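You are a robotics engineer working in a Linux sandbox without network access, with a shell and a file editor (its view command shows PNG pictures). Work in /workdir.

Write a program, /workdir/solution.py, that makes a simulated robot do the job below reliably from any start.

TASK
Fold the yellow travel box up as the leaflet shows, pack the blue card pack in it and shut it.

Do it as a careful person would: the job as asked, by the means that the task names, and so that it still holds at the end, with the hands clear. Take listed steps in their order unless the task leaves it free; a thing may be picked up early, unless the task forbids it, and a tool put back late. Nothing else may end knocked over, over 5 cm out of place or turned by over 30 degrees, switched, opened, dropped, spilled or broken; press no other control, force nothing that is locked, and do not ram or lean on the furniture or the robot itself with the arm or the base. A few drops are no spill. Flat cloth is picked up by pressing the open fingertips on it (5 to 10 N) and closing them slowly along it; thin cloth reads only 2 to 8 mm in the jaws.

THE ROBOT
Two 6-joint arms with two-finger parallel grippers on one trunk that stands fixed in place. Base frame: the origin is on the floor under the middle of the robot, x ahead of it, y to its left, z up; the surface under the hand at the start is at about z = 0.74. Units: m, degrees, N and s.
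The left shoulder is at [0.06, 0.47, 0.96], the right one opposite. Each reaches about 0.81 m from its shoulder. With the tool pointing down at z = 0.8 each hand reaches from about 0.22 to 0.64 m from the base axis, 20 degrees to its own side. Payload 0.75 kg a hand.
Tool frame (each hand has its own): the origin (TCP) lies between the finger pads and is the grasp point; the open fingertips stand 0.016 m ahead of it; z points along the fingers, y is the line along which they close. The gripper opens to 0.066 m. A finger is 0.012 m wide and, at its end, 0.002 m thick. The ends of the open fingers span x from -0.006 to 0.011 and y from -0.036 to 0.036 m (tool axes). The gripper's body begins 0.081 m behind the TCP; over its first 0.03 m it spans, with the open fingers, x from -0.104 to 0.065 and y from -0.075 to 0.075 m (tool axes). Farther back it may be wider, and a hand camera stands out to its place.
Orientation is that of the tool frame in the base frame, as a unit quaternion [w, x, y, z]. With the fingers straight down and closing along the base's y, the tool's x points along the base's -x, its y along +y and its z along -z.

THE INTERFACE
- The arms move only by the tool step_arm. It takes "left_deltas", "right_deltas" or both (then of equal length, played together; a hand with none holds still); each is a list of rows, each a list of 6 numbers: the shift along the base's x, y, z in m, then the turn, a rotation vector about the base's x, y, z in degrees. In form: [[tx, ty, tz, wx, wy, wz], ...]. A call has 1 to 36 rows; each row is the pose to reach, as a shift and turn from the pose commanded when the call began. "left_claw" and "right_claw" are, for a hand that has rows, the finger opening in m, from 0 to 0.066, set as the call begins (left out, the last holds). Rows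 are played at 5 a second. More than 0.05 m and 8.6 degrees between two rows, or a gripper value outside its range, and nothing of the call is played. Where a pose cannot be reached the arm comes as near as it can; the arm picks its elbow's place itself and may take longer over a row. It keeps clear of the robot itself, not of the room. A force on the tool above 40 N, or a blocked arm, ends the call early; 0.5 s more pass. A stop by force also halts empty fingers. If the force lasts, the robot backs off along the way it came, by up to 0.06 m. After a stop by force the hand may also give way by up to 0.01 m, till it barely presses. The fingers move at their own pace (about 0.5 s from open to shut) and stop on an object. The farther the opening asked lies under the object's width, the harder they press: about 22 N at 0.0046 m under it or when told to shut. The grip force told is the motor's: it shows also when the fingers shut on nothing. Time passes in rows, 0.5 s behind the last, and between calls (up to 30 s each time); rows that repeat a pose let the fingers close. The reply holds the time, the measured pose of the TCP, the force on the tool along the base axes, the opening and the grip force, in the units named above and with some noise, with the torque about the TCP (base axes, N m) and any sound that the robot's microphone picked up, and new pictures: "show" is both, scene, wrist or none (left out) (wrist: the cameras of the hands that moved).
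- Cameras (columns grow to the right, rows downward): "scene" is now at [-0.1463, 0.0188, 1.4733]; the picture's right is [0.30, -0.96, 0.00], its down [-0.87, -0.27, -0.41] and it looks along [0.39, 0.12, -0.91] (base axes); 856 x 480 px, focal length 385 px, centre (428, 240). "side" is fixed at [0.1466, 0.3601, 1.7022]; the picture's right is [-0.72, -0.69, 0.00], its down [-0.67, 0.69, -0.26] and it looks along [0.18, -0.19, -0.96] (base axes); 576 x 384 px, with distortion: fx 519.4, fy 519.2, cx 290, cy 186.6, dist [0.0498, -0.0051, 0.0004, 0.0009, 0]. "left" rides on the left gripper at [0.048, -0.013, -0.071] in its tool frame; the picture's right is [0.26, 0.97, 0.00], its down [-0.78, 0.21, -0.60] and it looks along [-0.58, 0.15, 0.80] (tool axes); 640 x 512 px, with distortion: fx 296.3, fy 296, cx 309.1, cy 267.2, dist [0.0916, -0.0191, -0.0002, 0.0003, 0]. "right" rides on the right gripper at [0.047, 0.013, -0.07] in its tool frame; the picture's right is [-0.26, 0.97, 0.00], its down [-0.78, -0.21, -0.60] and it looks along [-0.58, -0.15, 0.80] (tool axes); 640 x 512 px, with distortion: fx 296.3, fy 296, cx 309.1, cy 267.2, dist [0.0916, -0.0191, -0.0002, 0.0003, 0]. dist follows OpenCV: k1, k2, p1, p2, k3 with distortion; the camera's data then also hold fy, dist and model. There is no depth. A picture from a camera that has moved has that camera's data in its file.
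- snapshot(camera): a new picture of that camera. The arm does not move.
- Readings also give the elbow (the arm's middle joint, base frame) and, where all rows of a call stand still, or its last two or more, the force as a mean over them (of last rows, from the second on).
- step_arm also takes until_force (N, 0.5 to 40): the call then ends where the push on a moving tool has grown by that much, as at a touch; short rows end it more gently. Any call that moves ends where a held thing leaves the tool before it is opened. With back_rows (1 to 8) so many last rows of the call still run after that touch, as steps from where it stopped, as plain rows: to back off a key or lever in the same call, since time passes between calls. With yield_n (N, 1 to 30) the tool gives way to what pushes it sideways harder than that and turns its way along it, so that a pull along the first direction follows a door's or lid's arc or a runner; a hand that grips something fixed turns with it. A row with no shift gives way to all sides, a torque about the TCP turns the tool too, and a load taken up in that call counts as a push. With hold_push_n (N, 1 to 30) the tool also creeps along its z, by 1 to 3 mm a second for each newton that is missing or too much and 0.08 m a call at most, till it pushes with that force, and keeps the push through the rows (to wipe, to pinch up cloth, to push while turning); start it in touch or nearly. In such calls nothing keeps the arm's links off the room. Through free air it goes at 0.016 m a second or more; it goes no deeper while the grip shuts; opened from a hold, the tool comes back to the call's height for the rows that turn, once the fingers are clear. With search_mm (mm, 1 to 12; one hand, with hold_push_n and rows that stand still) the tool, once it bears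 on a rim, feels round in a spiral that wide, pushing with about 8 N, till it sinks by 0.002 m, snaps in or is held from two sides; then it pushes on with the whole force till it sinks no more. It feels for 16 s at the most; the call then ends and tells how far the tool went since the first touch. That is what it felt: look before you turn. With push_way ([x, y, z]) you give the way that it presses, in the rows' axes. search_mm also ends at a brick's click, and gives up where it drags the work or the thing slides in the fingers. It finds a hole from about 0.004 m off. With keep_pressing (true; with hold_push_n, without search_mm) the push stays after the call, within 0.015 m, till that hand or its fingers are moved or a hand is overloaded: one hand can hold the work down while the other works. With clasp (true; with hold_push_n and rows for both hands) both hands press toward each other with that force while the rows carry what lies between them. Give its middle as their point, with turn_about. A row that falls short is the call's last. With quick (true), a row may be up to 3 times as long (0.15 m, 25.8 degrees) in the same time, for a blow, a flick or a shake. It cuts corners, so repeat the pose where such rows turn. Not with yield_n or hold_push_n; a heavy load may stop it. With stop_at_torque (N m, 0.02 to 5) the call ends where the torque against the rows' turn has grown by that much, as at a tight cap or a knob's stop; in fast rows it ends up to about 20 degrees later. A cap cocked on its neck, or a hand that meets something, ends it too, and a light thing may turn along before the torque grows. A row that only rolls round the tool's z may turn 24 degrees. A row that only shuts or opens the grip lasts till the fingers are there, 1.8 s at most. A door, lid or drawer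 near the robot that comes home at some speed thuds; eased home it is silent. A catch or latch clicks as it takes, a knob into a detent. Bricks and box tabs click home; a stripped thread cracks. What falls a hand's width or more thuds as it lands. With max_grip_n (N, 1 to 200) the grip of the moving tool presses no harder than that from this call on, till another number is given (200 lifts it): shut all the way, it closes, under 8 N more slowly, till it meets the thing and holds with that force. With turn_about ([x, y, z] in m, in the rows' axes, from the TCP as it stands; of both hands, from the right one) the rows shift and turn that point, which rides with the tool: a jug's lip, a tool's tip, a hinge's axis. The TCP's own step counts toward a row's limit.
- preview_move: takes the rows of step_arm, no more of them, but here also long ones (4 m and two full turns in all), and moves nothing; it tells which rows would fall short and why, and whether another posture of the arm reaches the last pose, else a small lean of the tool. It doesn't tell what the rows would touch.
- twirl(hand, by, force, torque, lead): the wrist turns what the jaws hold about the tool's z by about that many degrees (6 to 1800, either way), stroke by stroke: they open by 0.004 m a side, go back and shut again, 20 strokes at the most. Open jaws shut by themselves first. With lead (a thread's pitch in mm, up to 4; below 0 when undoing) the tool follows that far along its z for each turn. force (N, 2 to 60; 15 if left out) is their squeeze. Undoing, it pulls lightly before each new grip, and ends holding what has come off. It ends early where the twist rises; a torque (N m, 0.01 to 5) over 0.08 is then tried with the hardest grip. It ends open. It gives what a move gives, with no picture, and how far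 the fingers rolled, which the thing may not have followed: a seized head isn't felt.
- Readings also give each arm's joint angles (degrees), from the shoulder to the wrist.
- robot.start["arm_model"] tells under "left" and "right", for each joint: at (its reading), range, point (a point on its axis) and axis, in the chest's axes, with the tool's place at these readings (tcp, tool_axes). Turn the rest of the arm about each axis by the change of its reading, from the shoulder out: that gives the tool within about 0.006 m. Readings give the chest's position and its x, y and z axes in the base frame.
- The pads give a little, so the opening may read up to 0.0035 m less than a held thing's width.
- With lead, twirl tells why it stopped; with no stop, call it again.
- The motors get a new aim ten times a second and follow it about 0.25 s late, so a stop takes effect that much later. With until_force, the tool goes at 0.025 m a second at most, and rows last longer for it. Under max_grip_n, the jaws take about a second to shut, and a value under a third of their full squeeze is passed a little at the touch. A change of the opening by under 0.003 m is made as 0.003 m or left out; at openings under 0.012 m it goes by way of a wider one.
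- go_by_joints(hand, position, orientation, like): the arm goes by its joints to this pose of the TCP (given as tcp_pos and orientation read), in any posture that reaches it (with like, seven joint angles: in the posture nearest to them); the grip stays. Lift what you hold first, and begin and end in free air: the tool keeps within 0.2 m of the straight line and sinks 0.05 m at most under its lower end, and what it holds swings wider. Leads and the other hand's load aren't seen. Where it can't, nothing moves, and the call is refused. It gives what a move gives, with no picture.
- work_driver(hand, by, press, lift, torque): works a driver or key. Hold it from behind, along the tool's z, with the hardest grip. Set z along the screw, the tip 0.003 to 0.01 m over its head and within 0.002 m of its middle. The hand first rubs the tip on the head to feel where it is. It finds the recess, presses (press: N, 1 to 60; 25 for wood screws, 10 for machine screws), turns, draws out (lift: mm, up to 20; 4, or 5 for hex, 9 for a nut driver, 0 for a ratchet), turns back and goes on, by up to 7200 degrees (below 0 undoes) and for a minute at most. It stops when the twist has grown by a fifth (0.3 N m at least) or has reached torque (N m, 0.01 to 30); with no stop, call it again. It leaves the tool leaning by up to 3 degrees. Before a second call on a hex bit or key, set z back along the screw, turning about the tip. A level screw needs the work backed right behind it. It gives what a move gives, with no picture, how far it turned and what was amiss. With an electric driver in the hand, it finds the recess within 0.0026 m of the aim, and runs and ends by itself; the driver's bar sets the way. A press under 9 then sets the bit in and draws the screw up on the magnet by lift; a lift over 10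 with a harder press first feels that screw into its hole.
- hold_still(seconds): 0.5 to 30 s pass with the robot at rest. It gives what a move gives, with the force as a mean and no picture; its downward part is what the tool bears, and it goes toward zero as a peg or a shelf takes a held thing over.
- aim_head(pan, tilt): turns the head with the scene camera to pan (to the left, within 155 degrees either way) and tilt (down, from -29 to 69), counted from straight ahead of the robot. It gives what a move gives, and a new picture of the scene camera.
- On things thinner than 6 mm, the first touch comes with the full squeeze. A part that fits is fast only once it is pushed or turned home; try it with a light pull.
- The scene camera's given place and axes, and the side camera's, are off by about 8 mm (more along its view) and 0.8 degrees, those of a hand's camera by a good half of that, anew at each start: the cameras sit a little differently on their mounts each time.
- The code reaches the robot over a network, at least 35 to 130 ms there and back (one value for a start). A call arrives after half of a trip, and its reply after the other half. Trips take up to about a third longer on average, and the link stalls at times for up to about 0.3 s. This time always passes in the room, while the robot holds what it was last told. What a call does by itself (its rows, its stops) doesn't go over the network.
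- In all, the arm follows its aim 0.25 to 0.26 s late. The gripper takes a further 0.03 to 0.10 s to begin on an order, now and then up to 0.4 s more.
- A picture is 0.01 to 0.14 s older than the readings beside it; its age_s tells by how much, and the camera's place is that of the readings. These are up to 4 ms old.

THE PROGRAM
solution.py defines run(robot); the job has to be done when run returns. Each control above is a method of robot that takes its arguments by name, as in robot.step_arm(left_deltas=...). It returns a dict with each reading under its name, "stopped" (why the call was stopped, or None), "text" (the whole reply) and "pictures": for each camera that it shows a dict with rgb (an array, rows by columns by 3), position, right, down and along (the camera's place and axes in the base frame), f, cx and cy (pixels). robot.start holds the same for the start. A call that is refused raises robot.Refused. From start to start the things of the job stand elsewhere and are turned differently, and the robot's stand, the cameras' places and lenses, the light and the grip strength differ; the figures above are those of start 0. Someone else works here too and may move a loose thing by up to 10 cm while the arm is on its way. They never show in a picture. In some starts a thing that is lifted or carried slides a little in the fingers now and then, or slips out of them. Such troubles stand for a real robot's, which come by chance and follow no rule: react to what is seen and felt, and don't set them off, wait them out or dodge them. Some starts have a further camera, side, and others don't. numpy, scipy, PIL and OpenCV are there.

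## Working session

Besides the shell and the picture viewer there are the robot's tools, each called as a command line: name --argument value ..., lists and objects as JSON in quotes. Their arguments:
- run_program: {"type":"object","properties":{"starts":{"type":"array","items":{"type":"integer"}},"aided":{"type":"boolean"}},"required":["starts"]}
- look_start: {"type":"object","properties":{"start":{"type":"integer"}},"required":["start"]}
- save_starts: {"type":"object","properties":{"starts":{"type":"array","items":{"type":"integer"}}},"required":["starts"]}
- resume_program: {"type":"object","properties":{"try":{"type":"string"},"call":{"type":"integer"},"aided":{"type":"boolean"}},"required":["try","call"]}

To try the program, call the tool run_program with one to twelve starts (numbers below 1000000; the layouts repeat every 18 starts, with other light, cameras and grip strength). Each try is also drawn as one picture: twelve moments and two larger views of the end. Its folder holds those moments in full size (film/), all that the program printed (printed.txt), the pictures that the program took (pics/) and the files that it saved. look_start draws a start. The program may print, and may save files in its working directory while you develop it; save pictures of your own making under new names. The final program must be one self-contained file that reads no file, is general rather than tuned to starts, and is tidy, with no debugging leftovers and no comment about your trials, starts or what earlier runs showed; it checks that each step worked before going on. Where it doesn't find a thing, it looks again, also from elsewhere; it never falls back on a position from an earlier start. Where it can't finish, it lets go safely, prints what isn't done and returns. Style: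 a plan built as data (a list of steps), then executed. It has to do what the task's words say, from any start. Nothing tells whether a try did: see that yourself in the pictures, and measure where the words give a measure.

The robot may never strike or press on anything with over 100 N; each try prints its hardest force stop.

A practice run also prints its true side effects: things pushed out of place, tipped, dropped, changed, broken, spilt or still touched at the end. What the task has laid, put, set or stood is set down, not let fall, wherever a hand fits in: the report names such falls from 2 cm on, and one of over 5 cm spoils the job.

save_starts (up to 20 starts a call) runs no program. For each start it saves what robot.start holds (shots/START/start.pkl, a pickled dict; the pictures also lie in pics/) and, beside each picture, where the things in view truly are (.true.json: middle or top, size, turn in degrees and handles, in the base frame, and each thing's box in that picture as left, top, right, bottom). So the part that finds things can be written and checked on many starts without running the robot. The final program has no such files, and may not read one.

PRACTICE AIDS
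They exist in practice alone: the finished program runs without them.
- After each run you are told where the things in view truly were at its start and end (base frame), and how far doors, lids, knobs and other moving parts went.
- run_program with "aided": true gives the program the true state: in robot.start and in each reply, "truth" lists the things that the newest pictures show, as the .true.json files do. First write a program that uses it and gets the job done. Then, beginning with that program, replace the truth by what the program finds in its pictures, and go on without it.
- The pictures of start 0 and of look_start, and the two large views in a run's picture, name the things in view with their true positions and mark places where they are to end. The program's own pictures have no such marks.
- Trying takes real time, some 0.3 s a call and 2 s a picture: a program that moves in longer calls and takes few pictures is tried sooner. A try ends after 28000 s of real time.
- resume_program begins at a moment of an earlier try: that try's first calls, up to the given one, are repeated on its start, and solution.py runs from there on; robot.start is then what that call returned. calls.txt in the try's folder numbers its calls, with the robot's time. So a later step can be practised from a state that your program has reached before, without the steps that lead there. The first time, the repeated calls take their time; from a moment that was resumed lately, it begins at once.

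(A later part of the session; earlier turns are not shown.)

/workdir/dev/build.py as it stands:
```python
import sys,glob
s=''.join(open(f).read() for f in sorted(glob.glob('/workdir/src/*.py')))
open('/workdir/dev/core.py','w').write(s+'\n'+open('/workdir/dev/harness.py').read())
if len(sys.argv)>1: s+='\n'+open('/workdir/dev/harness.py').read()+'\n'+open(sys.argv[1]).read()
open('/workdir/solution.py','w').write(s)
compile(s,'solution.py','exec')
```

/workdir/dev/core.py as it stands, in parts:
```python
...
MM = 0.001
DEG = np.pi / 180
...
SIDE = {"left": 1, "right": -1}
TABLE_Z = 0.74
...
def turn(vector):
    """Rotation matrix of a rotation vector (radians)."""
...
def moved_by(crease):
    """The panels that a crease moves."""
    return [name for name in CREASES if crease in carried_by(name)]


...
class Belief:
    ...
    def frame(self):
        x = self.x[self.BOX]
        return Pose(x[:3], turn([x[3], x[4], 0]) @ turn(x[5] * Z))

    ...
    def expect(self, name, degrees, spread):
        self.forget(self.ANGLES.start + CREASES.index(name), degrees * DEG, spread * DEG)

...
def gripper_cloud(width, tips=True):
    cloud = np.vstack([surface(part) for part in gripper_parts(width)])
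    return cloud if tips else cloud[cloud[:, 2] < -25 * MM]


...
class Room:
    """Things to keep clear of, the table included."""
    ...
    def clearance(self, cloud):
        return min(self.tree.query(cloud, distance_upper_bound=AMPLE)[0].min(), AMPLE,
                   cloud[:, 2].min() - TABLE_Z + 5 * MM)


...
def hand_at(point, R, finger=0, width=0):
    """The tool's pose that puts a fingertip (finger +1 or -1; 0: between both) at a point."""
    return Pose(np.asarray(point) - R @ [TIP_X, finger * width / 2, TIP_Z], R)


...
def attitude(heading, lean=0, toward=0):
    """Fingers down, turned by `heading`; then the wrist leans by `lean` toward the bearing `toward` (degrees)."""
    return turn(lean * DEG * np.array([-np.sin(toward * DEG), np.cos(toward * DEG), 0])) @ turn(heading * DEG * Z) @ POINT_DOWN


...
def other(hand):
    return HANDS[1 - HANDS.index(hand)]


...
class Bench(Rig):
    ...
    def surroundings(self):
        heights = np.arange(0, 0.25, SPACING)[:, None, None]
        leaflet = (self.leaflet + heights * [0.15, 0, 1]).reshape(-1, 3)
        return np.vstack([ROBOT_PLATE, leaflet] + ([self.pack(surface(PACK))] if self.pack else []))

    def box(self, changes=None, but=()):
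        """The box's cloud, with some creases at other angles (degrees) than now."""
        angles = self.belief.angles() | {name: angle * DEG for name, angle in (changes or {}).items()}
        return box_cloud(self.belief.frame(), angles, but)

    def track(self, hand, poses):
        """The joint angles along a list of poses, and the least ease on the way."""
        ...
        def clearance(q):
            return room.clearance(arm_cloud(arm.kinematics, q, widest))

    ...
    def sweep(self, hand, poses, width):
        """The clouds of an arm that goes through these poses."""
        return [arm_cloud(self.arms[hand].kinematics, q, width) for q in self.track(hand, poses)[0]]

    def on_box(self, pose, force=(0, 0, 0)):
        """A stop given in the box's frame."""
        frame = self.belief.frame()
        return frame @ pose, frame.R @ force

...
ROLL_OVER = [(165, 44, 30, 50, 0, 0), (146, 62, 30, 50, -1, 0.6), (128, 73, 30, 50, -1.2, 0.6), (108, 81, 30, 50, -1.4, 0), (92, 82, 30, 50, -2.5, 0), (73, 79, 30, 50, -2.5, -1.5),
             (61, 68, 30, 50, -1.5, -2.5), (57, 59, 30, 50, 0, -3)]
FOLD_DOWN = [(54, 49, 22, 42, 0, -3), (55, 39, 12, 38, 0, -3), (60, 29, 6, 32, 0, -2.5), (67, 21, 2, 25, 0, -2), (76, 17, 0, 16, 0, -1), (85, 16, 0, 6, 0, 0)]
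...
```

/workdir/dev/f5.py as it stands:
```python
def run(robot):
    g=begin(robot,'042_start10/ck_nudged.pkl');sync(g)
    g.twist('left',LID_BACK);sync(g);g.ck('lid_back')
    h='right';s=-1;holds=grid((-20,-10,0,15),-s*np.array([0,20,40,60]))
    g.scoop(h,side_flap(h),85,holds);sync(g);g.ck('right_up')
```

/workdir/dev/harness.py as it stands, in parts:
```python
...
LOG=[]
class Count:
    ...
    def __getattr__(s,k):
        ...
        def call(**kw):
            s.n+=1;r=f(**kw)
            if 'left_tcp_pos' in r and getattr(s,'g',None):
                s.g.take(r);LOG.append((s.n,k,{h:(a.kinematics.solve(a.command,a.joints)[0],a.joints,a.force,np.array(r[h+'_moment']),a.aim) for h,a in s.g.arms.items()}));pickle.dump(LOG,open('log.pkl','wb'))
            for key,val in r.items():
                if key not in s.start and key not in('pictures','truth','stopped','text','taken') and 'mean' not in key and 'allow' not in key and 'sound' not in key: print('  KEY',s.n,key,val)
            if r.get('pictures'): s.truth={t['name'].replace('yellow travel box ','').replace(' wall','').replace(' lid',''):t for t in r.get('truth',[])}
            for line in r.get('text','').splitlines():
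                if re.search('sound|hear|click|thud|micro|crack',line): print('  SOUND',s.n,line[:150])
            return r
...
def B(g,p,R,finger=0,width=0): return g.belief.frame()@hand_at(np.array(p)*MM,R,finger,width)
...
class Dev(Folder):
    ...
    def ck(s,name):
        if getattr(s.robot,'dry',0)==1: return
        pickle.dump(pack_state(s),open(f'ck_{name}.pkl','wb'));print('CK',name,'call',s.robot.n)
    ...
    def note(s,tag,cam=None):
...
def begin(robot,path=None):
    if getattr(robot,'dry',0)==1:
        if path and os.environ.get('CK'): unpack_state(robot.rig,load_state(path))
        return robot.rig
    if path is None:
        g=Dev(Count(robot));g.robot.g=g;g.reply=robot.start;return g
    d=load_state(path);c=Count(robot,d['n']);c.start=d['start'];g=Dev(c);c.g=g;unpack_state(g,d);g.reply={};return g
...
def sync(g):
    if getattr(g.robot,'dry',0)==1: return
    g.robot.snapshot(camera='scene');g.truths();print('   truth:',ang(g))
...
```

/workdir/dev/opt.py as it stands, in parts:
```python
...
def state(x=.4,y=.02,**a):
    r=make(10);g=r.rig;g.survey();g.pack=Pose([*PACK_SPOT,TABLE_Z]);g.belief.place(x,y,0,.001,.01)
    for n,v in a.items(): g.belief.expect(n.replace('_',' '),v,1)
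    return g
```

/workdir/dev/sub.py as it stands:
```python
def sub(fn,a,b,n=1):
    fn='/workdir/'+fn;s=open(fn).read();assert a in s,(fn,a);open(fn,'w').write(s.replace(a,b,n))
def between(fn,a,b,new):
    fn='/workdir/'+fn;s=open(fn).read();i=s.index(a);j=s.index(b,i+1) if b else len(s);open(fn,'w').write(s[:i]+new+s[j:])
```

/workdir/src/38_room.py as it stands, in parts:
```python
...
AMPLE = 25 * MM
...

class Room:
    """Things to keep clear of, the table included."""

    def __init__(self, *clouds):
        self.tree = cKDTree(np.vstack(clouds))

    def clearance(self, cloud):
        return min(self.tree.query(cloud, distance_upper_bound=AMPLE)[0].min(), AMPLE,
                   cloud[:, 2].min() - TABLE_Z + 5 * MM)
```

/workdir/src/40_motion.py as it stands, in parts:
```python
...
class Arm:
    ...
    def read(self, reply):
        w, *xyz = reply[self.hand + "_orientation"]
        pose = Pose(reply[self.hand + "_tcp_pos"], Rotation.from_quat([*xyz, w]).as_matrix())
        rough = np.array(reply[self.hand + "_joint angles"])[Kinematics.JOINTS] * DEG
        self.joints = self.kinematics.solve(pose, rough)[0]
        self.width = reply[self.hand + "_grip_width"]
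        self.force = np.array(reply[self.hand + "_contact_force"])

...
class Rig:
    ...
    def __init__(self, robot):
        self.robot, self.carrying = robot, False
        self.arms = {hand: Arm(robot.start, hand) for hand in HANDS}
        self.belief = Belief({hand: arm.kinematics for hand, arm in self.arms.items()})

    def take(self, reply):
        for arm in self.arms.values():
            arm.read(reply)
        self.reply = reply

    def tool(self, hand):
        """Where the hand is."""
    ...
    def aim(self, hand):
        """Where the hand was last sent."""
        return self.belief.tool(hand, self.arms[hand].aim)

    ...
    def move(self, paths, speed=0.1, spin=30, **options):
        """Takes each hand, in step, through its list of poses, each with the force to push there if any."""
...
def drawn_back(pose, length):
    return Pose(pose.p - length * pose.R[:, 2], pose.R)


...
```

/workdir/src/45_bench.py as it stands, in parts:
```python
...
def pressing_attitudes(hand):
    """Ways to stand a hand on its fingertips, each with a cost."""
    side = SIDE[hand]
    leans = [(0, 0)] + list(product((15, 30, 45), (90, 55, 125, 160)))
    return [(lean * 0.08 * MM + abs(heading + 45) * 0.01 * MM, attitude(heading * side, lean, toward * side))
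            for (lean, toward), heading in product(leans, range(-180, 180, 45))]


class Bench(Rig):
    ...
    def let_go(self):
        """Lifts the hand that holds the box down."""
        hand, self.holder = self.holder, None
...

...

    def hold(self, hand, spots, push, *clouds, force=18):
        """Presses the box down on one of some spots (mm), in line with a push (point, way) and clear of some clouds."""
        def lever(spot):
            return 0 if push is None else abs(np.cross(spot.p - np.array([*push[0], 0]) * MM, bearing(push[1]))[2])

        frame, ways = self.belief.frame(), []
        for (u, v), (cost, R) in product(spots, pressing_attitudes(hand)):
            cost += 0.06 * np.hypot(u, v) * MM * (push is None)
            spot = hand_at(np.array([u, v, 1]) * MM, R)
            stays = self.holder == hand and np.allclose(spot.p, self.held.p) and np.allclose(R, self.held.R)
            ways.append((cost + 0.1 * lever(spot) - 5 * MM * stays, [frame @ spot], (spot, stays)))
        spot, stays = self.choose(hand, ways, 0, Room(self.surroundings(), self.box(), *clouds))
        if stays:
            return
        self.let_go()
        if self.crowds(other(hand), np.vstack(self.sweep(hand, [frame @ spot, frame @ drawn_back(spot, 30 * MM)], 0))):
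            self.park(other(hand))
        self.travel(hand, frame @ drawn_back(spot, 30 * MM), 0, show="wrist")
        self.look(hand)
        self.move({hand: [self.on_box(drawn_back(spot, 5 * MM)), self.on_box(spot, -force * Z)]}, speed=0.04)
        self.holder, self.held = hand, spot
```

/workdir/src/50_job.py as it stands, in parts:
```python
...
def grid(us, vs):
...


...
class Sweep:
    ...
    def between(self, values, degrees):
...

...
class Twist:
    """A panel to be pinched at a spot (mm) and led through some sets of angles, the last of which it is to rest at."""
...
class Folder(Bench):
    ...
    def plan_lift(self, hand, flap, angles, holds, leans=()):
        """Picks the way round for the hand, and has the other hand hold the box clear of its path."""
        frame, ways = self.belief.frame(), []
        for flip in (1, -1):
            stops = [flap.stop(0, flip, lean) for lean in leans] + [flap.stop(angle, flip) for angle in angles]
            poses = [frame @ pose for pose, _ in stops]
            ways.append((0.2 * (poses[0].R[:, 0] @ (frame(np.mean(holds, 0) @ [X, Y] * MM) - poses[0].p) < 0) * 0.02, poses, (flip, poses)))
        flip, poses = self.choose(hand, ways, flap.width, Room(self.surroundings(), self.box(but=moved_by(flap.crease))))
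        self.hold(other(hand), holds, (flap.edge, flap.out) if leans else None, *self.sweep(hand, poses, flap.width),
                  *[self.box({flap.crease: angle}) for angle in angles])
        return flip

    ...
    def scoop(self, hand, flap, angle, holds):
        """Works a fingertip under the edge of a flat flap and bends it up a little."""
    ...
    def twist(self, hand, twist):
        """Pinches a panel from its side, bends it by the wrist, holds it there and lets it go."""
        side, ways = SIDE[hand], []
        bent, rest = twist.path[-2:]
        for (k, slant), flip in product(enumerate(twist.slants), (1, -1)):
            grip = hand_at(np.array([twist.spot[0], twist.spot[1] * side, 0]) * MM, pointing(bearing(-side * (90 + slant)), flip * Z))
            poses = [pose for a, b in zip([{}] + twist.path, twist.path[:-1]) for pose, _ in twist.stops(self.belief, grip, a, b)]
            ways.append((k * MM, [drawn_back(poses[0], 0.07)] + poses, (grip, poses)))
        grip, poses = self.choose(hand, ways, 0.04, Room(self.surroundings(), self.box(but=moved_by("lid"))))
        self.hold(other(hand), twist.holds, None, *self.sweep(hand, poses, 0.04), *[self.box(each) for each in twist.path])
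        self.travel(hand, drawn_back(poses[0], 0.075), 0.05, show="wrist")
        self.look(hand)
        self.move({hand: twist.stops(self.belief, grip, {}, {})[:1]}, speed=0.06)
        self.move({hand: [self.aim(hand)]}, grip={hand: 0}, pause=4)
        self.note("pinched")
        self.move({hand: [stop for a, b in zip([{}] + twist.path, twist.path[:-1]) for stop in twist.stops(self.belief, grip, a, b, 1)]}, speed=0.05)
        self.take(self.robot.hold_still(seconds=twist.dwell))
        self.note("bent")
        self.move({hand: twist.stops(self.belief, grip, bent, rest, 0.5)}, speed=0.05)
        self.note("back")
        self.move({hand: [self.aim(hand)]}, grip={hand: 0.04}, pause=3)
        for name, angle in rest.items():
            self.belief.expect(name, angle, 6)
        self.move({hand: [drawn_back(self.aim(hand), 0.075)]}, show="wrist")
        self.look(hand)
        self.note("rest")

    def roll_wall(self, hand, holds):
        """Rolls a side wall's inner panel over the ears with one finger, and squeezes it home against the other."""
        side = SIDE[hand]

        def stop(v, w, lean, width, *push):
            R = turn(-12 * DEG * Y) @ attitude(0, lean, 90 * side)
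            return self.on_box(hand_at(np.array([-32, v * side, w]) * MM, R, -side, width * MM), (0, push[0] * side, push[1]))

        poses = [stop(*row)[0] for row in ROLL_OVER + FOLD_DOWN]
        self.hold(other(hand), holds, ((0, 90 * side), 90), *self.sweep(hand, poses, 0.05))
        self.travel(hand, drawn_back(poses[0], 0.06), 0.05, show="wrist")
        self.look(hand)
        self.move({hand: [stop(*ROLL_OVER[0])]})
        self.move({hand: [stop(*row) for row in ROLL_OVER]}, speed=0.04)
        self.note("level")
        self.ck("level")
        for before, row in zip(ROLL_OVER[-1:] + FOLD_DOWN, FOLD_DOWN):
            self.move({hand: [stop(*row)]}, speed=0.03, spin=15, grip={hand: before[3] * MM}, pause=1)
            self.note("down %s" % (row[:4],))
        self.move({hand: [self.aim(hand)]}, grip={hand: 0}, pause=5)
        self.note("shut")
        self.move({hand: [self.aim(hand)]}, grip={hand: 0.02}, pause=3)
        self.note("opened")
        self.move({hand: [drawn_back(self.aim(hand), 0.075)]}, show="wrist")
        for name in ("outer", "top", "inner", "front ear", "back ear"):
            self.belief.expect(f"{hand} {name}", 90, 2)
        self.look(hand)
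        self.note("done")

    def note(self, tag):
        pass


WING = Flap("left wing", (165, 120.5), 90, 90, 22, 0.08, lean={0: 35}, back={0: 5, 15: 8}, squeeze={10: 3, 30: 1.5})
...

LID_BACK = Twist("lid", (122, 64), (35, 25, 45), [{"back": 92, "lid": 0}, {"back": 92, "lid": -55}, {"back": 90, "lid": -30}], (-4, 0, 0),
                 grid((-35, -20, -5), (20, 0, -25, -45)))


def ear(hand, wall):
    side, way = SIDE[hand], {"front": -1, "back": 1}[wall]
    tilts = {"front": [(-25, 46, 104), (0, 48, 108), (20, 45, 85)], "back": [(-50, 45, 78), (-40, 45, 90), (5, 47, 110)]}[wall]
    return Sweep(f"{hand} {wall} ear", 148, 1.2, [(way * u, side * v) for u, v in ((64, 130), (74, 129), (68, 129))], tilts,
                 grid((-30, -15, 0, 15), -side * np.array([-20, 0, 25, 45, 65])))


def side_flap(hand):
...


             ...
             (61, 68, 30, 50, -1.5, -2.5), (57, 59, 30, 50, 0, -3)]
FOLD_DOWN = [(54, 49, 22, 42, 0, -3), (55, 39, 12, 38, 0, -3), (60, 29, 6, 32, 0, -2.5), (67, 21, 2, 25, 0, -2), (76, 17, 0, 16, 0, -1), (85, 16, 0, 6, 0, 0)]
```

```bash
cd /workdir; python3 - <<'E'
import sys;sys.path.insert(0,'dev')
from sub import *
sub('src/50_job.py','"lid": -55}, {"back": 90, "lid": -30}]','"lid": -48}, {"back": 90, "lid": -26}]')
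sub('src/50_job.py','grid((-35, -20, -5), (20, 0, -25, -45)))','grid((-35, -20, -5), (45, 25, 0, -25, -45)))')
E
sed -i "s/g.twist('left'/g.twist('right'/" dev/f5.py
python3 dev/build.py dev/f5.py; CK=1 python3 dev/dry.py dev/f5.py 10
```

```text
== layout 10
  chose right clear 25 cost 0.0 ease 9 along [-0.57  0.82  0.  ] x [ 0.82  0.57 -0.  ]
  chose left clear 13 cost 2.9 ease 24 tip [-5.  0.  1.] lean 15 to 160 cube 1 
   BIG ROW (np.float64(0.018392981561671295), np.float64(0.14705876558937697))
  chose right clear 25 cost 4.0 ease 16 [-1]
  chose left clear 20 cost 3.8 ease 25 tip [15. 40.  1.] lean 15 to 160 cube 46 
   calls 25 robot time 85 cpu 8
```

resume_program --try "042_start10" --call 183 --aided true

```text
start 10: the program ran to its end; ended at 601 s after 39 calls; force stops 0; side effects: travel box is still touched; picture: runs/047_start10/film.png
truly, at the start (base frame, m): yellow travel box middle [0.398, 0.168, 0.741], turned -76.0 degrees; blue card pack middle [0.419, -0.208, 0.752], turned -86.0 degrees; yellow travel box inside top [0.402, 0.169, 0.742], turned -76.0 degrees; yellow travel box left outer wall middle [0.37, 0.279, 0.741], turned to -0.0 degrees (shut 90.0, open 0.0); yellow travel box left front ear middle [0.295, 0.258, 0.741], turned to -0.0 degrees (shut 90.0, open 0.0); yellow travel box left wall top middle [0.364, 0.304, 0.741], turned to 0.0 degrees (shut 90.0, open 0.0); yellow travel box left inner wall middle [0.357, 0.329, 0.741], turned to 0.0 degrees (shut 90.0, open 0.0); yellow travel box front wall middle [0.322, 0.149, 0.741], turned to 0.0 degrees (shut 90.0, open 0.0); yellow travel box left back ear middle [0.446, 0.297, 0.741], turned to 0.0 degrees (shut 90.0, open 0.0); yellow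 travel box back wall middle [0.475, 0.188, 0.741], turned to -0.0 degrees (shut 90.0, open 0.0); yellow travel box right front ear middle [0.351, 0.04, 0.741], turned to -0.0 degrees (shut 90.0, open 0.0); yellow travel box left lid wing middle [0.529, 0.305, 0.741], turned to 0.0 degrees (shut 90.0, open 0.0); yellow travel box right inner wall middle [0.439, 0.008, 0.741], turned to 0.0 degrees (shut 90.0, open 0.0); yellow travel box right wall top middle [0.433, 0.033, 0.741], turned to 0.0 degrees (shut 90.0, open 0.0); yellow travel box right outer wall middle [0.427, 0.058, 0.741], turned to 0.0 degrees (shut 90.0, open 0.0); yellow travel box lid middle [0.551, 0.208, 0.741], turned to -0.0 degrees (shut 90.0, open 0.0)
truly, at the end (base frame, m): yellow travel box middle [0.422, 0.037, 0.741], turned -99.0 degrees; blue card pack middle [0.36, -0.25, 0.752], turned -86.0 degrees; yellow travel box inside top [0.426, 0.036, 0.742], turned -99.0 degrees; yellow travel box right inner wall middle [0.4, -0.106, 0.792], turned to 1.4 degrees (shut 90.0, open 0.0); yellow travel box front wall middle [0.366, 0.046, 0.764], turned to 87.5 degrees (shut 90.0, open 0.0); yellow travel box left front ear middle [0.403, 0.129, 0.764], turned to 91.3 degrees (shut 90.0, open 0.0); yellow travel box back wall middle [0.48, 0.028, 0.764], turned to 83.7 degrees (shut 90.0, open 0.0); yellow travel box left back ear middle [0.47, 0.121, 0.765], turned to 85.5 degrees (shut 90.0, open 0.0); yellow travel box right wall top middle [0.403, -0.089, 0.774], turned to 1.4 degrees (shut 90.0, open 0.0); yellow travel box left outer wall middle [0.439, 0.15, 0.741], turned to 0.4 degrees (shut 90.0, open 0.0); yellow travel box right outer wall middle [0.406, -0.07, 0.757], turned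 to 42.5 degrees (shut 90.0, open 0.0); yellow travel box left wall top middle [0.443, 0.176, 0.741], turned to 0.1 degrees (shut 90.0, open 0.0); yellow travel box right front ear middle [0.377, -0.045, 0.764], turned to 90.3 degrees (shut 90.0, open 0.0); yellow travel box right lid wing middle [0.498, -0.075, 0.837], turned to 0.4 degrees (shut 90.0, open 0.0); yellow travel box right back ear middle [0.443, -0.056, 0.765], turned to 89.7 degrees (shut 90.0, open 0.0); yellow travel box lid middle [0.511, 0.023, 0.834], turned to -25.6 degrees (shut 90.0, open 0.0)
truly, parts that move: yellow travel box left outer wall turns from 90 (shut) to 0 (open) degrees: -0 at the start, -0 to 0.4 on the way, 0.4 at the end; yellow travel box left front ear turns from 90 (shut) to 0 (open) degrees: -0 at the start, -0 to 91.4 on the way, 91.3 at the end; yellow travel box left wall top turns from 90 (shut) to 0 (open) degrees: 0 at the start, 0 to 0.1 on the way, 0.1 at the end; yellow travel box left inner wall turns from 90 (shut) to 0 (open) degrees: 0 at the start, 0 to 0.1 on the way, 0.1 at the end; yellow travel box front wall turns from 90 (shut) to 0 (open) degrees: 0 at the start, 0 to 87.6 on the way, 87.5 at the end; yellow travel box left back ear turns from 90 (shut) to 0 (open) degrees: 0 at the start, 0 to 85.6 on the way, 85.5 at the end; yellow travel box back wall turns from 90 (shut) to 0 (open) degrees: -0 at the start, -0 to 91.8 on the way, 83.7 at the end; yellow travel box right front ear turns from 90 (shut) to 0 (open) degrees: -0 at the start, -0 to 90.3 on the way, 90.3 at the end
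   truth: box [0.421, 0.036, 0.741] -9 t0 back=91 front=88 lbe=86 lw=18 lid=7 rbe=90 rfe=90 ri=2 rt=-1 rw=0
  chose right clear 25 cost 0.0 ease 9 along [-0.57  0.82  0.  ] x [ 0.82  0.57 -0.  ]
  chose left clear 13 cost 2.9 ease 24 tip [-5.  0.  1.] lean 15 to 160 cube 1 
[0] pinched: tip [ 52.1 -67.5  61.6] f [-1. -2.  2.] w 1 box [0.421, 0.037, 0.741] -9 t0 back=92 front=88 lbe=86 lfe=91 lid=6 rbe=90 rfe=90 ri=0 rt=-1 rw=0 | bel 421 45 -8 seen 154 0.74
[1] bent: tip [ 62.9 -68.4  57.7] f [ 1. -1.  1.] w 1 box [0.42, 0.037, 0.741] -9 t0 back=92 front=88 lbe=86 lfe=91 lid=-47 rbe=90 rfe=90 ri=0 rt=-1 rw=0 | bel 421 45 -8 seen 154 0.74
[2] back: tip [ 60.4 -68.3  60.3] f [ 5.  0. -2.] w 1 box [0.42, 0.037, 0.741] -9 t0 back=90 front=88 lbe=86 lfe=91 lid=-26 rbe=90 rfe=90 ri=0 rt=-1 rw=0 | bel 421 45 -8 seen 154 0.74
[3] rest: tip [ 102.5 -130.1   91.2] f [ 3.  2. -3.] w 40 box [0.42, 0.037, 0.741] -9 t0 back=85 front=88 lbe=86 lfe=91 lid=-26 rbe=90 rfe=90 ri=0 rt=-1 | bel 421 45 -8 seen 241 0.83
   truth: box [0.42, 0.037, 0.741] -9 t0 back=85 front=88 lbe=86 lfe=91 lid=-26 rbe=90 rfe=90 ri=0 rt=-1
CK lid_back call 202
  chose right clear 25 cost 4.0 ease 15 [-1]
  chose left clear 20 cost 3.1 ease 26 tip [ 0. 20.  1.] lean 15 to 125 cube -91 
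[4] wedged 4.9 -2.1 3.1: tip [  -3.1 -185.4    2.1] f [ 2.  2. -2.] w 56 box [0.422, 0.037, 0.741] -9 t0 back=84 front=88 lbe=86 lfe=91 lid=-26 rbe=90 rfe=90 ri=1 ro=3 rt=2 | bel 423 45 -8 seen 62 0.66
[5] right outer: tip [ -8.9 -96.5  83.1] f [-3. -3.  1.] w 56 box [0.422, 0.037, 0.741] -9 t0 back=84 front=88 lbe=86 lfe=91 lid=-26 rbe=90 rfe=90 ri=6 ro=82 rt=6 | bel 423 45 -8 seen 62 0.66
[6] rest 44: tip [  -8.1 -188.    76.6] f [ 2.  2. -1.] w 56 box [0.422, 0.037, 0.741] -9 t0 back=84 front=88 lbe=86 lfe=91 lid=-26 rbe=90 rfe=90 ri=1 ro=42 rt=1 | bel 422 46 -8 seen 165 0.65
   truth: box [0.422, 0.037, 0.741] -9 t0 back=84 front=88 lbe=86 lfe=91 lid=-26 rbe=90 rfe=90 ri=1 ro=42 rt=1
CK right_up call 222
```

```bash
cd /workdir; cat > /tmp/a.py <<'E'
import sys;sys.path.insert(0,'/workdir/dev')
from opt import *
for hand,lid,extra in (('right',-8,{}),('left',-26,dict(right_outer=90,right_top=90,right_inner=90))):
  g=state(.4,.03,front=88,back=88,lid=lid,left_front_ear=90,left_back_ear=90,right_front_ear=90,right_back_ear=90,**extra);side=SIDE[hand];g.belief.expect(hand+' outer',42,1)
  for head,fl,u0,minlean in ((0,12,-32,0),(0,12,-32,8),(180,7,-18,0),(180,0,0,0),(180,-10,15,0)):
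    def stop(v,w,lean,width,*push):
        R=turn(-fl*DEG*Y)@attitude(head,max(lean,minlean),90*side)
        return g.on_box(hand_at(np.array([u0,v*side,w])*MM,R,-side if head==0 else side,width*MM))[0]
    poses=[stop(*r) for r in ROLL_OVER+FOLD_DOWN];rm=Room(g.surroundings(),g.box(but=moved_by(hand+' outer')))
    own=min(rm.clearance(p(gripper_cloud(.03,False))) for p in poses);ease=g.track(hand,poses)[1]/DEG
    A=cKDTree(np.vstack(g.sweep(hand,poses,.05)));B=Room(g.surroundings(),g.box());h=other(hand)
    def f(x,d=False):
        p=g.belief.frame()@hand_at(np.array([x[0],-side*x[1],1])*MM,attitude(-side*x[2],x[3],-side*x[4]));c=p(gripper_cloud(0,False))
        a=min(.04,A.query(c,distance_upper_bound=.05)[0].min());b=B.clearance(c);e=g.track(h,[p])[1]/DEG
        if d: return 'hands %.0f box %.0f ease %.0f'%(a*1e3,b*1e3,e),x.round()
        return -(min(a*1e3-8,b*1e3)-.6*max(0,14-e)-.05*abs(x[0]-u0))
    r=differential_evolution(f,[(-40,35),(-10,65),(-180,180),(0,45),(20,190)],popsize=10,maxiter=25,seed=0,polish=False)
    print(hand,head,fl,u0,minlean,'own %.0f ease %.0f'%(own*1e3,ease),*f(r.x,True),flush=True)
E
python3 /tmp/a.py
```

```text
right 0 12 -32 0 own 9 ease 8 hands 19 box 9 ease 22 [-25.  28.  89.  26.  87.]
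right 0 12 -32 8 own 11 ease 8 hands 23 box 12 ease 17 [ -9.  37.  93.  19. 118.]
right 180 7 -18 0 own 18 ease -57 hands 18 box 10 ease 13 [-15.  32.  89.  23. 109.]
right 180 0 0 0 own 5 ease -57 hands 20 box 12 ease 20 [ -4.  45. 103.  16. 135.]
right 180 -10 15 0 own 1 ease -57 hands 23 box 14 ease 22 [ 17.  42. 143.  20. 160.]
left 0 12 -32 0 own 9 ease 7 hands 16 box 6 ease 21 [-32.  14.  81.  34.  79.]
left 0 12 -32 8 own 11 ease 7 hands 22 box 10 ease 20 [ -8.  29.  90.  23. 113.]
left 180 7 -18 0 own 18 ease -57 hands 17 box 9 ease 22 [-27.  25.  89.  26.  80.]
left 180 0 0 0 own 20 ease -57 hands 19 box 11 ease 15 [ -3.  26.  89.  26. 117.]
left 180 -10 15 0 own 1 ease -57 hands 20 box 10 ease 21 [  1.  26.  57.  19. 129.]
```

```bash
cd /workdir; python3 - <<'E'
import sys;sys.path.insert(0,'dev')
from sub import *
sub('src/40_motion.py',"        self.robot, self.carrying = robot, False","        self.robot, self.carrying, self.clicks = robot, False, 0")
sub('src/40_motion.py',"        self.reply = reply\n","        self.reply = reply\n        self.clicks += str(reply.get(\"heard\")).count(\"click\")\n")
sub('dev/harness.py',"g.robot.g=g;g.reply=robot.start;return g","g.robot.g=g;g.reply=robot.start;return g")
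sub('dev/harness.py',"""g.take(r);LOG""","""[a.read(r) for a in s.g.arms.values()];LOG""".replace('[a.read','XX[a.read')) if 0 else None
s=open('dev/harness.py').read().replace("s.g.take(r);LOG","[a.read(r) for a in s.g.arms.values()];LOG").replace("and 'sound' not in key","and 'heard' not in key");open('dev/harness.py','w').write(s)
between('src/38_room.py','class Room:','ZZZZ','') if 0 else None
s=open('src/38_room.py').read();s=s[:s.index('class Room:')]+'''class Room:
    """Things to keep clear of, the table included. The other arm gets a wider berth."""

    def __init__(self, *clouds, arm=()):
        self.trees = [(cKDTree(np.vstack(each)), berth) for each, berth in ((clouds, 0), (arm, 7 * MM)) if len(each)]

    def clearance(self, cloud):
        return min(AMPLE, cloud[:, 2].min() - TABLE_Z + 5 * MM,
                   *(tree.query(cloud, distance_upper_bound=AMPLE + berth)[0].min() - berth for tree, berth in self.trees))
''';open('src/38_room.py','w').write(s)
sub('src/45_bench.py',"product((15, 30, 45), (90, 55, 125, 160))","product((15, 23, 32, 45), (55, 90, 115, 135, 160))")
sub('src/45_bench.py',"def hold(self, hand, spots, push, *clouds, force=18):","def hold(self, hand, spots, push, arm, *clouds, force=18):")
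sub('src/45_bench.py',"Room(self.surroundings(), self.box(), *clouds))\n        if stays","Room(self.surroundings(), self.box(), *clouds, arm=arm))\n        if stays")
s=open('src/50_job.py').read().replace("None, *self.sweep(","None, self.sweep(").replace("90), *self.sweep(","90), self.sweep(");open('src/50_job.py','w').write(s)
between('src/50_job.py','        for before, row in zip(ROLL_OVER','        self.move({hand: [drawn_back(self.aim(hand), 0.075)]}, show="wrist")\n        for name in ("outer"','''        for before, row in zip(ROLL_OVER[-1:] + FOLD_DOWN, FOLD_DOWN):
            self.move({hand: [stop(*row)]}, speed=0.03, spin=15, grip={hand: before[3] * MM}, pause=1)
            self.note("down %s" % (row[:4],))
        self.move({hand: [self.aim(hand)]}, grip={hand: 0}, pause=7, max_grip_n=8)
        self.note("shut")
        self.let_go()
        self.clicks = 0
        for grip, push in ((8, 10), (200, 22), (200, 32)):
            self.move({hand: [self.aim(hand)]}, grip={hand: 0}, pause=4, max_grip_n=grip)
            self.move({hand: [stop(*FOLD_DOWN[-1][:4], 0, -push)]}, speed=0.02, pause=2)
            self.note("push %d" % push)
            if self.clicks >= 2:
                break
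        self.move({hand: [stop(*FOLD_DOWN[-1][:4], 0, -3)]}, speed=0.02)
        self.move({hand: [self.aim(hand)]}, grip={hand: 0.03}, pause=3, max_grip_n=200)
        self.note("opened")
''')
sub('src/50_job.py','(55, 39, 12, 38, 0, -3), (60, 29, 6, 32, 0, -2.5), (67, 21, 2, 25, 0, -2), (76, 17, 0, 16, 0, -1), (85, 16, 0, 6, 0, 0)]','(55, 39, 13, 38, 0, -3), (60, 29, 9, 32, 0, -2.5), (67, 22, 6, 25, 0, -2), (76, 20, 4, 16, 0, -1), (85, 20, 3, 6, 0, 0)]')
sub('src/50_job.py','self.hold(other(hand), holds, ((0, 90 * side), 90)','self.hold(other(hand), holds, ((-32, 90 * side), 90)')
between('src/50_job.py','LID_BACK = ','def ear(hand','''def lid_back(angle):
    return Twist("lid", (122, 64), (35, 25, 45), [{"back": 92, "lid": 0}, {"back": 92, "lid": -angle}, {"back": 91, "lid": -0.55 * angle}],
                 (-4, 0, 0), grid((-35, -20, -5), (45, 25, 0, -25, -45)), 5)


''')
E
cat > dev/f5.py <<'E'
def run(robot):
    g=begin(robot,'042_start10/ck_nudged.pkl');sync(g)
    g.twist('left',lid_back(16));sync(g);g.ck('lid_back')
    for h in ('right','left'):
        s=SIDE[h];holds=grid((-20,-10,0,15),-s*np.array([0,20,30,40]))
        if h=='left': g.twist('right',lid_back(45));sync(g);g.ck('lid_back2')
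        g.scoop(h,side_flap(h),70,holds);sync(g);g.ck(h+'_up')
        g.roll_wall(h,holds);sync(g);g.ck(h+'_down')
E
python3 dev/build.py dev/f5.py; CK=1 python3 dev/dry.py dev/f5.py 10
```

```text
== layout 10
  chose left clear 25 cost 0.0 ease 17 along [-0.57 -0.82  0.  ] x [ 0.82 -0.57  0.  ]
  chose right clear 13 cost 5.3 ease 16 tip [ -5. -45.   1.] lean 15 to -160 cube -1 
   BIG ROW (np.float64(0.015477211919262627), np.float64(0.14319539535637837))
  chose right clear 25 cost 4.0 ease 16 [-1]
  chose left clear 19 cost 2.6 ease 26 tip [ 0. 30.  1.] lean 15 to 160 cube 1 
   BIG ROW (np.float64(0.04857359133937204), np.float64(0.057608413646976164))
  chose left clear 8 cost 3.6 ease 26 tip [-20.  40.   1.] lean 15 to 115 cube -91 
  chose right clear 25 cost 0.0 ease 10 along [-0.57  0.82  0.  ] x [ 0.82  0.57 -0.  ]
  chose left clear 15 cost 4.1 ease 26 tip [-5. 25.  1.] lean 15 to 160 cube 1 
  chose left clear 24 cost 4.0 ease 31 [1]
  chose right clear 22 cost 2.7 ease 14 tip [  0. -20.   1.] lean 15 to -135 cube -1 
  chose right clear 9 cost 5.1 ease 21 tip [-10. -30.   1.] lean 23 to -115 cube 92 
   calls 96 robot time 270 cpu 32
```

resume_program --try "042_start10" --call 183 --aided true

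```text
start 10: the program ran to its end; ended at 790 s after 150 calls; force stops 0; side effects: none; picture: runs/048_start10/film.png
truly, at the start (base frame, m): yellow travel box middle [0.398, 0.168, 0.741], turned -76.0 degrees; blue card pack middle [0.419, -0.208, 0.752], turned -86.0 degrees; yellow travel box inside top [0.402, 0.169, 0.742], turned -76.0 degrees; yellow travel box left outer wall middle [0.37, 0.279, 0.741], turned to -0.0 degrees (shut 90.0, open 0.0); yellow travel box left front ear middle [0.295, 0.258, 0.741], turned to -0.0 degrees (shut 90.0, open 0.0); yellow travel box left wall top middle [0.364, 0.304, 0.741], turned to 0.0 degrees (shut 90.0, open 0.0); yellow travel box left inner wall middle [0.357, 0.329, 0.741], turned to 0.0 degrees (shut 90.0, open 0.0); yellow travel box front wall middle [0.322, 0.149, 0.741], turned to 0.0 degrees (shut 90.0, open 0.0); yellow travel box left back ear middle [0.446, 0.297, 0.741], turned to 0.0 degrees (shut 90.0, open 0.0); yellow travel box back wall middle [0.475, 0.188, 0.741], turned to -0.0 degrees (shut 90.0, open 0.0); yellow travel box right front ear middle [0.351, 0.04, 0.741], turned to -0.0 degrees (shut 90.0, open 0.0); yellow travel box left lid wing middle [0.529, 0.305, 0.741], turned to 0.0 degrees (shut 90.0, open 0.0); yellow travel box right inner wall middle [0.439, 0.008, 0.741], turned to 0.0 degrees (shut 90.0, open 0.0); yellow travel box right wall top middle [0.433, 0.033, 0.741], turned to 0.0 degrees (shut 90.0, open 0.0); yellow travel box right outer wall middle [0.427, 0.058, 0.741], turned to 0.0 degrees (shut 90.0, open 0.0); yellow travel box lid middle [0.551, 0.208, 0.741], turned to -0.0 degrees (shut 90.0, open 0.0)
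truly, at the end (base frame, m): yellow travel box middle [0.42, 0.034, 0.741], turned -105.0 degrees; blue card pack middle [0.36, -0.25, 0.752], turned -86.0 degrees; yellow travel box inside top [0.424, 0.033, 0.742], turned -105.0 degrees; yellow travel box right front ear middle [0.366, -0.043, 0.764], turned to 90.2 degrees (shut 90.0, open 0.0); yellow travel box right back ear middle [0.431, -0.061, 0.766], turned to 89.5 degrees (shut 90.0, open 0.0); yellow travel box front wall middle [0.365, 0.048, 0.764], turned to 87.6 degrees (shut 90.0, open 0.0); yellow travel box right outer wall middle [0.391, -0.076, 0.746], turned to 13.3 degrees (shut 90.0, open 0.0); yellow travel box left front ear middle [0.411, 0.13, 0.764], turned to 84.4 degrees (shut 90.0, open 0.0); yellow travel box back wall middle [0.477, 0.018, 0.764], turned to 81.6 degrees (shut 90.0, open 0.0); yellow travel box right wall top middle [0.384, -0.101, 0.753], turned to 6.0 degrees (shut 90.0, open 0.0); yellow travel box left inner wall middle [0.46, 0.183, 0.779], turned to 9.3 degrees (shut 90.0, open 0.0); yellow travel box left wall top middle [0.455, 0.164, 0.763], turned to 7.8 degrees (shut 90.0, open 0.0); yellow travel box left outer wall middle [0.449, 0.142, 0.751], turned to 25.4 degrees (shut 90.0, open 0.0); yellow travel box right inner wall middle [0.379, -0.121, 0.766], turned to 13.5 degrees (shut 90.0, open 0.0); yellow travel box left back ear middle [0.477, 0.112, 0.766], turned to 85.6 degrees (shut 90.0, open 0.0); yellow travel box lid middle [0.508, 0.01, 0.835], turned to -22.2 degrees (shut 90.0, open 0.0)
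truly, parts that move: yellow travel box left outer wall turns from 90 (shut) to 0 (open) degrees: -0 at the start, -0 to 66.9 on the way, 25.4 at the end; yellow travel box left front ear turns from 90 (shut) to 0 (open) degrees: -0 at the start, -0 to 91.4 on the way, 84.4 at the end; yellow travel box left wall top turns from 90 (shut) to 0 (open) degrees: 0 at the start, -0.9 to 8.8 on the way, 7.8 at the end; yellow travel box left inner wall turns from 90 (shut) to 0 (open) degrees: 0 at the start, -0.9 to 9.3 on the way, 9.3 at the end; yellow travel box front wall turns from 90 (shut) to 0 (open) degrees: 0 at the start, 0 to 91.9 on the way, 87.6 at the end; yellow travel box left back ear turns from 90 (shut) to 0 (open) degrees: 0 at the start, 0 to 85.7 on the way, 85.6 at the end; yellow travel box back wall turns from 90 (shut) to 0 (open) degrees: -0 at the start, -0 to 91.8 on the way, 81.6 at the end; yellow travel box right front ear turns from 90 (shut) to 0 (open) degrees: -0 at the start, -0 to 91 on the way, 90.2 at the end
fe=90 ri=14 ro=14 rt=6 | bel 424 46 -8 seen 191 0.78
[29] down (55, 39, 13, 38): tip [-38.3  96.9  24.4] f [-2.  3.  1.] w 42 box [0.428, 0.035, 0.741] -12 t0 back=83 front=88 lbe=86 lfe=91 li=9 lo=25 lt=8 lw=14 rbe=90 rfe=90 ri=14 ro=14 rt=6 | bel 424 46 -8 seen 191 0.78
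[30] down (60, 29, 9, 32): tip [-38.1  97.2  19.1] f [-3.  1.  1.] w 38 box [0.429, 0.035, 0.741] -12 t0 back=83 front=88 lbe=86 lfe=91 li=9 lo=25 lt=8 lw=14 rbe=90 rfe=90 ri=14 ro=14 rt=6 | bel 424 46 -8 seen 191 0.78
[31] down (67, 22, 6, 25): tip [-38.6  97.   15.3] f [-2.  3.  1.] w 32 box [0.429, 0.035, 0.741] -12 t0 back=83 front=87 lbe=86 lfe=91 li=9 lo=25 lt=8 rbe=90 rfe=90 ri=14 ro=14 rt=6 | bel 424 46 -8 seen 191 0.78
[32] down (76, 20, 4, 16): tip [-38.3  97.6  15.6] f [-2.  2.  1.] w 25 box [0.429, 0.035, 0.741] -12 t0 back=83 front=87 lbe=86 lfe=91 li=9 lo=25 lt=8 lw=14 rbe=90 rfe=90 ri=14 ro=14 rt=6 | bel 424 46 -8 seen 191 0.78
[33] down (85, 20, 3, 6): tip [-36.6  88.8  17.5] f [ 1. -0. -2.] w 16 box [0.429, 0.035, 0.741] -12 t0 back=83 front=87 lbe=86 lfe=91 li=9 lo=25 lt=8 lw=14 rbe=90 rfe=90 ri=14 ro=14 rt=6 | bel 424 46 -8 seen 191 0.78
[34] shut: tip [-36.9  87.9  18.2] f [ 1. -0.  0.] w 1 box [0.429, 0.035, 0.741] -12 t0 back=83 front=87 lbe=86 lfe=88 li=9 lo=25 lt=8 lw=14 rbe=90 rfe=90 ri=14 ro=14 rt=6 | bel 424 46 -8 seen 191 0.78
[35] push 10: tip [-39.   88.6  17.8] f [ 3. -1.  9.] w 1 box [0.427, 0.036, 0.745] -12 t3 back=83 front=87 lbe=86 lfe=87 li=9 lo=26 lt=8 rbe=90 rfe=90 ri=14 ro=14 rt=6 | bel 424 46 -8 seen 191 0.78
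[36] push 22: tip [-40.2  90.   15.8] f [ 4. -2. 24.] w 1 box [0.421, 0.037, 0.746] -14 t3 back=82 front=90 lbe=86 lfe=85 li=9 lo=25 lt=8 rbe=90 rfe=90 ri=14 ro=14 rt=6 | bel 424 46 -8 seen 191 0.78
[37] push 32: tip [-39.8  90.   15.3] f [ 8. -4. 29.] w 1 box [0.42, 0.036, 0.746] -15 t3 back=82 front=90 lbe=86 lfe=84 li=9 lo=18 lt=8 rbe=90 rfe=90 ri=14 ro=14 rt=6 | bel 424 46 -8 seen 191 0.78
[38] opened: tip [-36.3 102.9  18.5] f [ 1. -0. -2.] w 30 box [0.42, 0.034, 0.741] -15 t0 back=82 front=88 lbe=86 lfe=84 li=9 lo=25 lt=8 lid=-22 rbe=90 rfe=90 ri=14 ro=13 rt=6 | bel 424 46 -8 seen 191 0.78
[39] done: tip [-57.6 108.2  89.6] f [ 3. -2. -1.] w 30 box [0.42, 0.034, 0.741] -15 t0 back=82 front=88 lbe=86 lfe=84 li=9 lo=25 lt=8 lid=-22 rbe=90 rfe=90 ri=14 ro=13 rt=6 | bel 418 41 -14 seen 98 0.53
   truth: box [0.42, 0.034, 0.741] -15 t0 back=82 front=88 lbe=86 lfe=84 li=9 lo=25 lt=8 lid=-22 rbe=90 rfe=90 ri=14 ro=13 rt=6
CK left_down call 333
```

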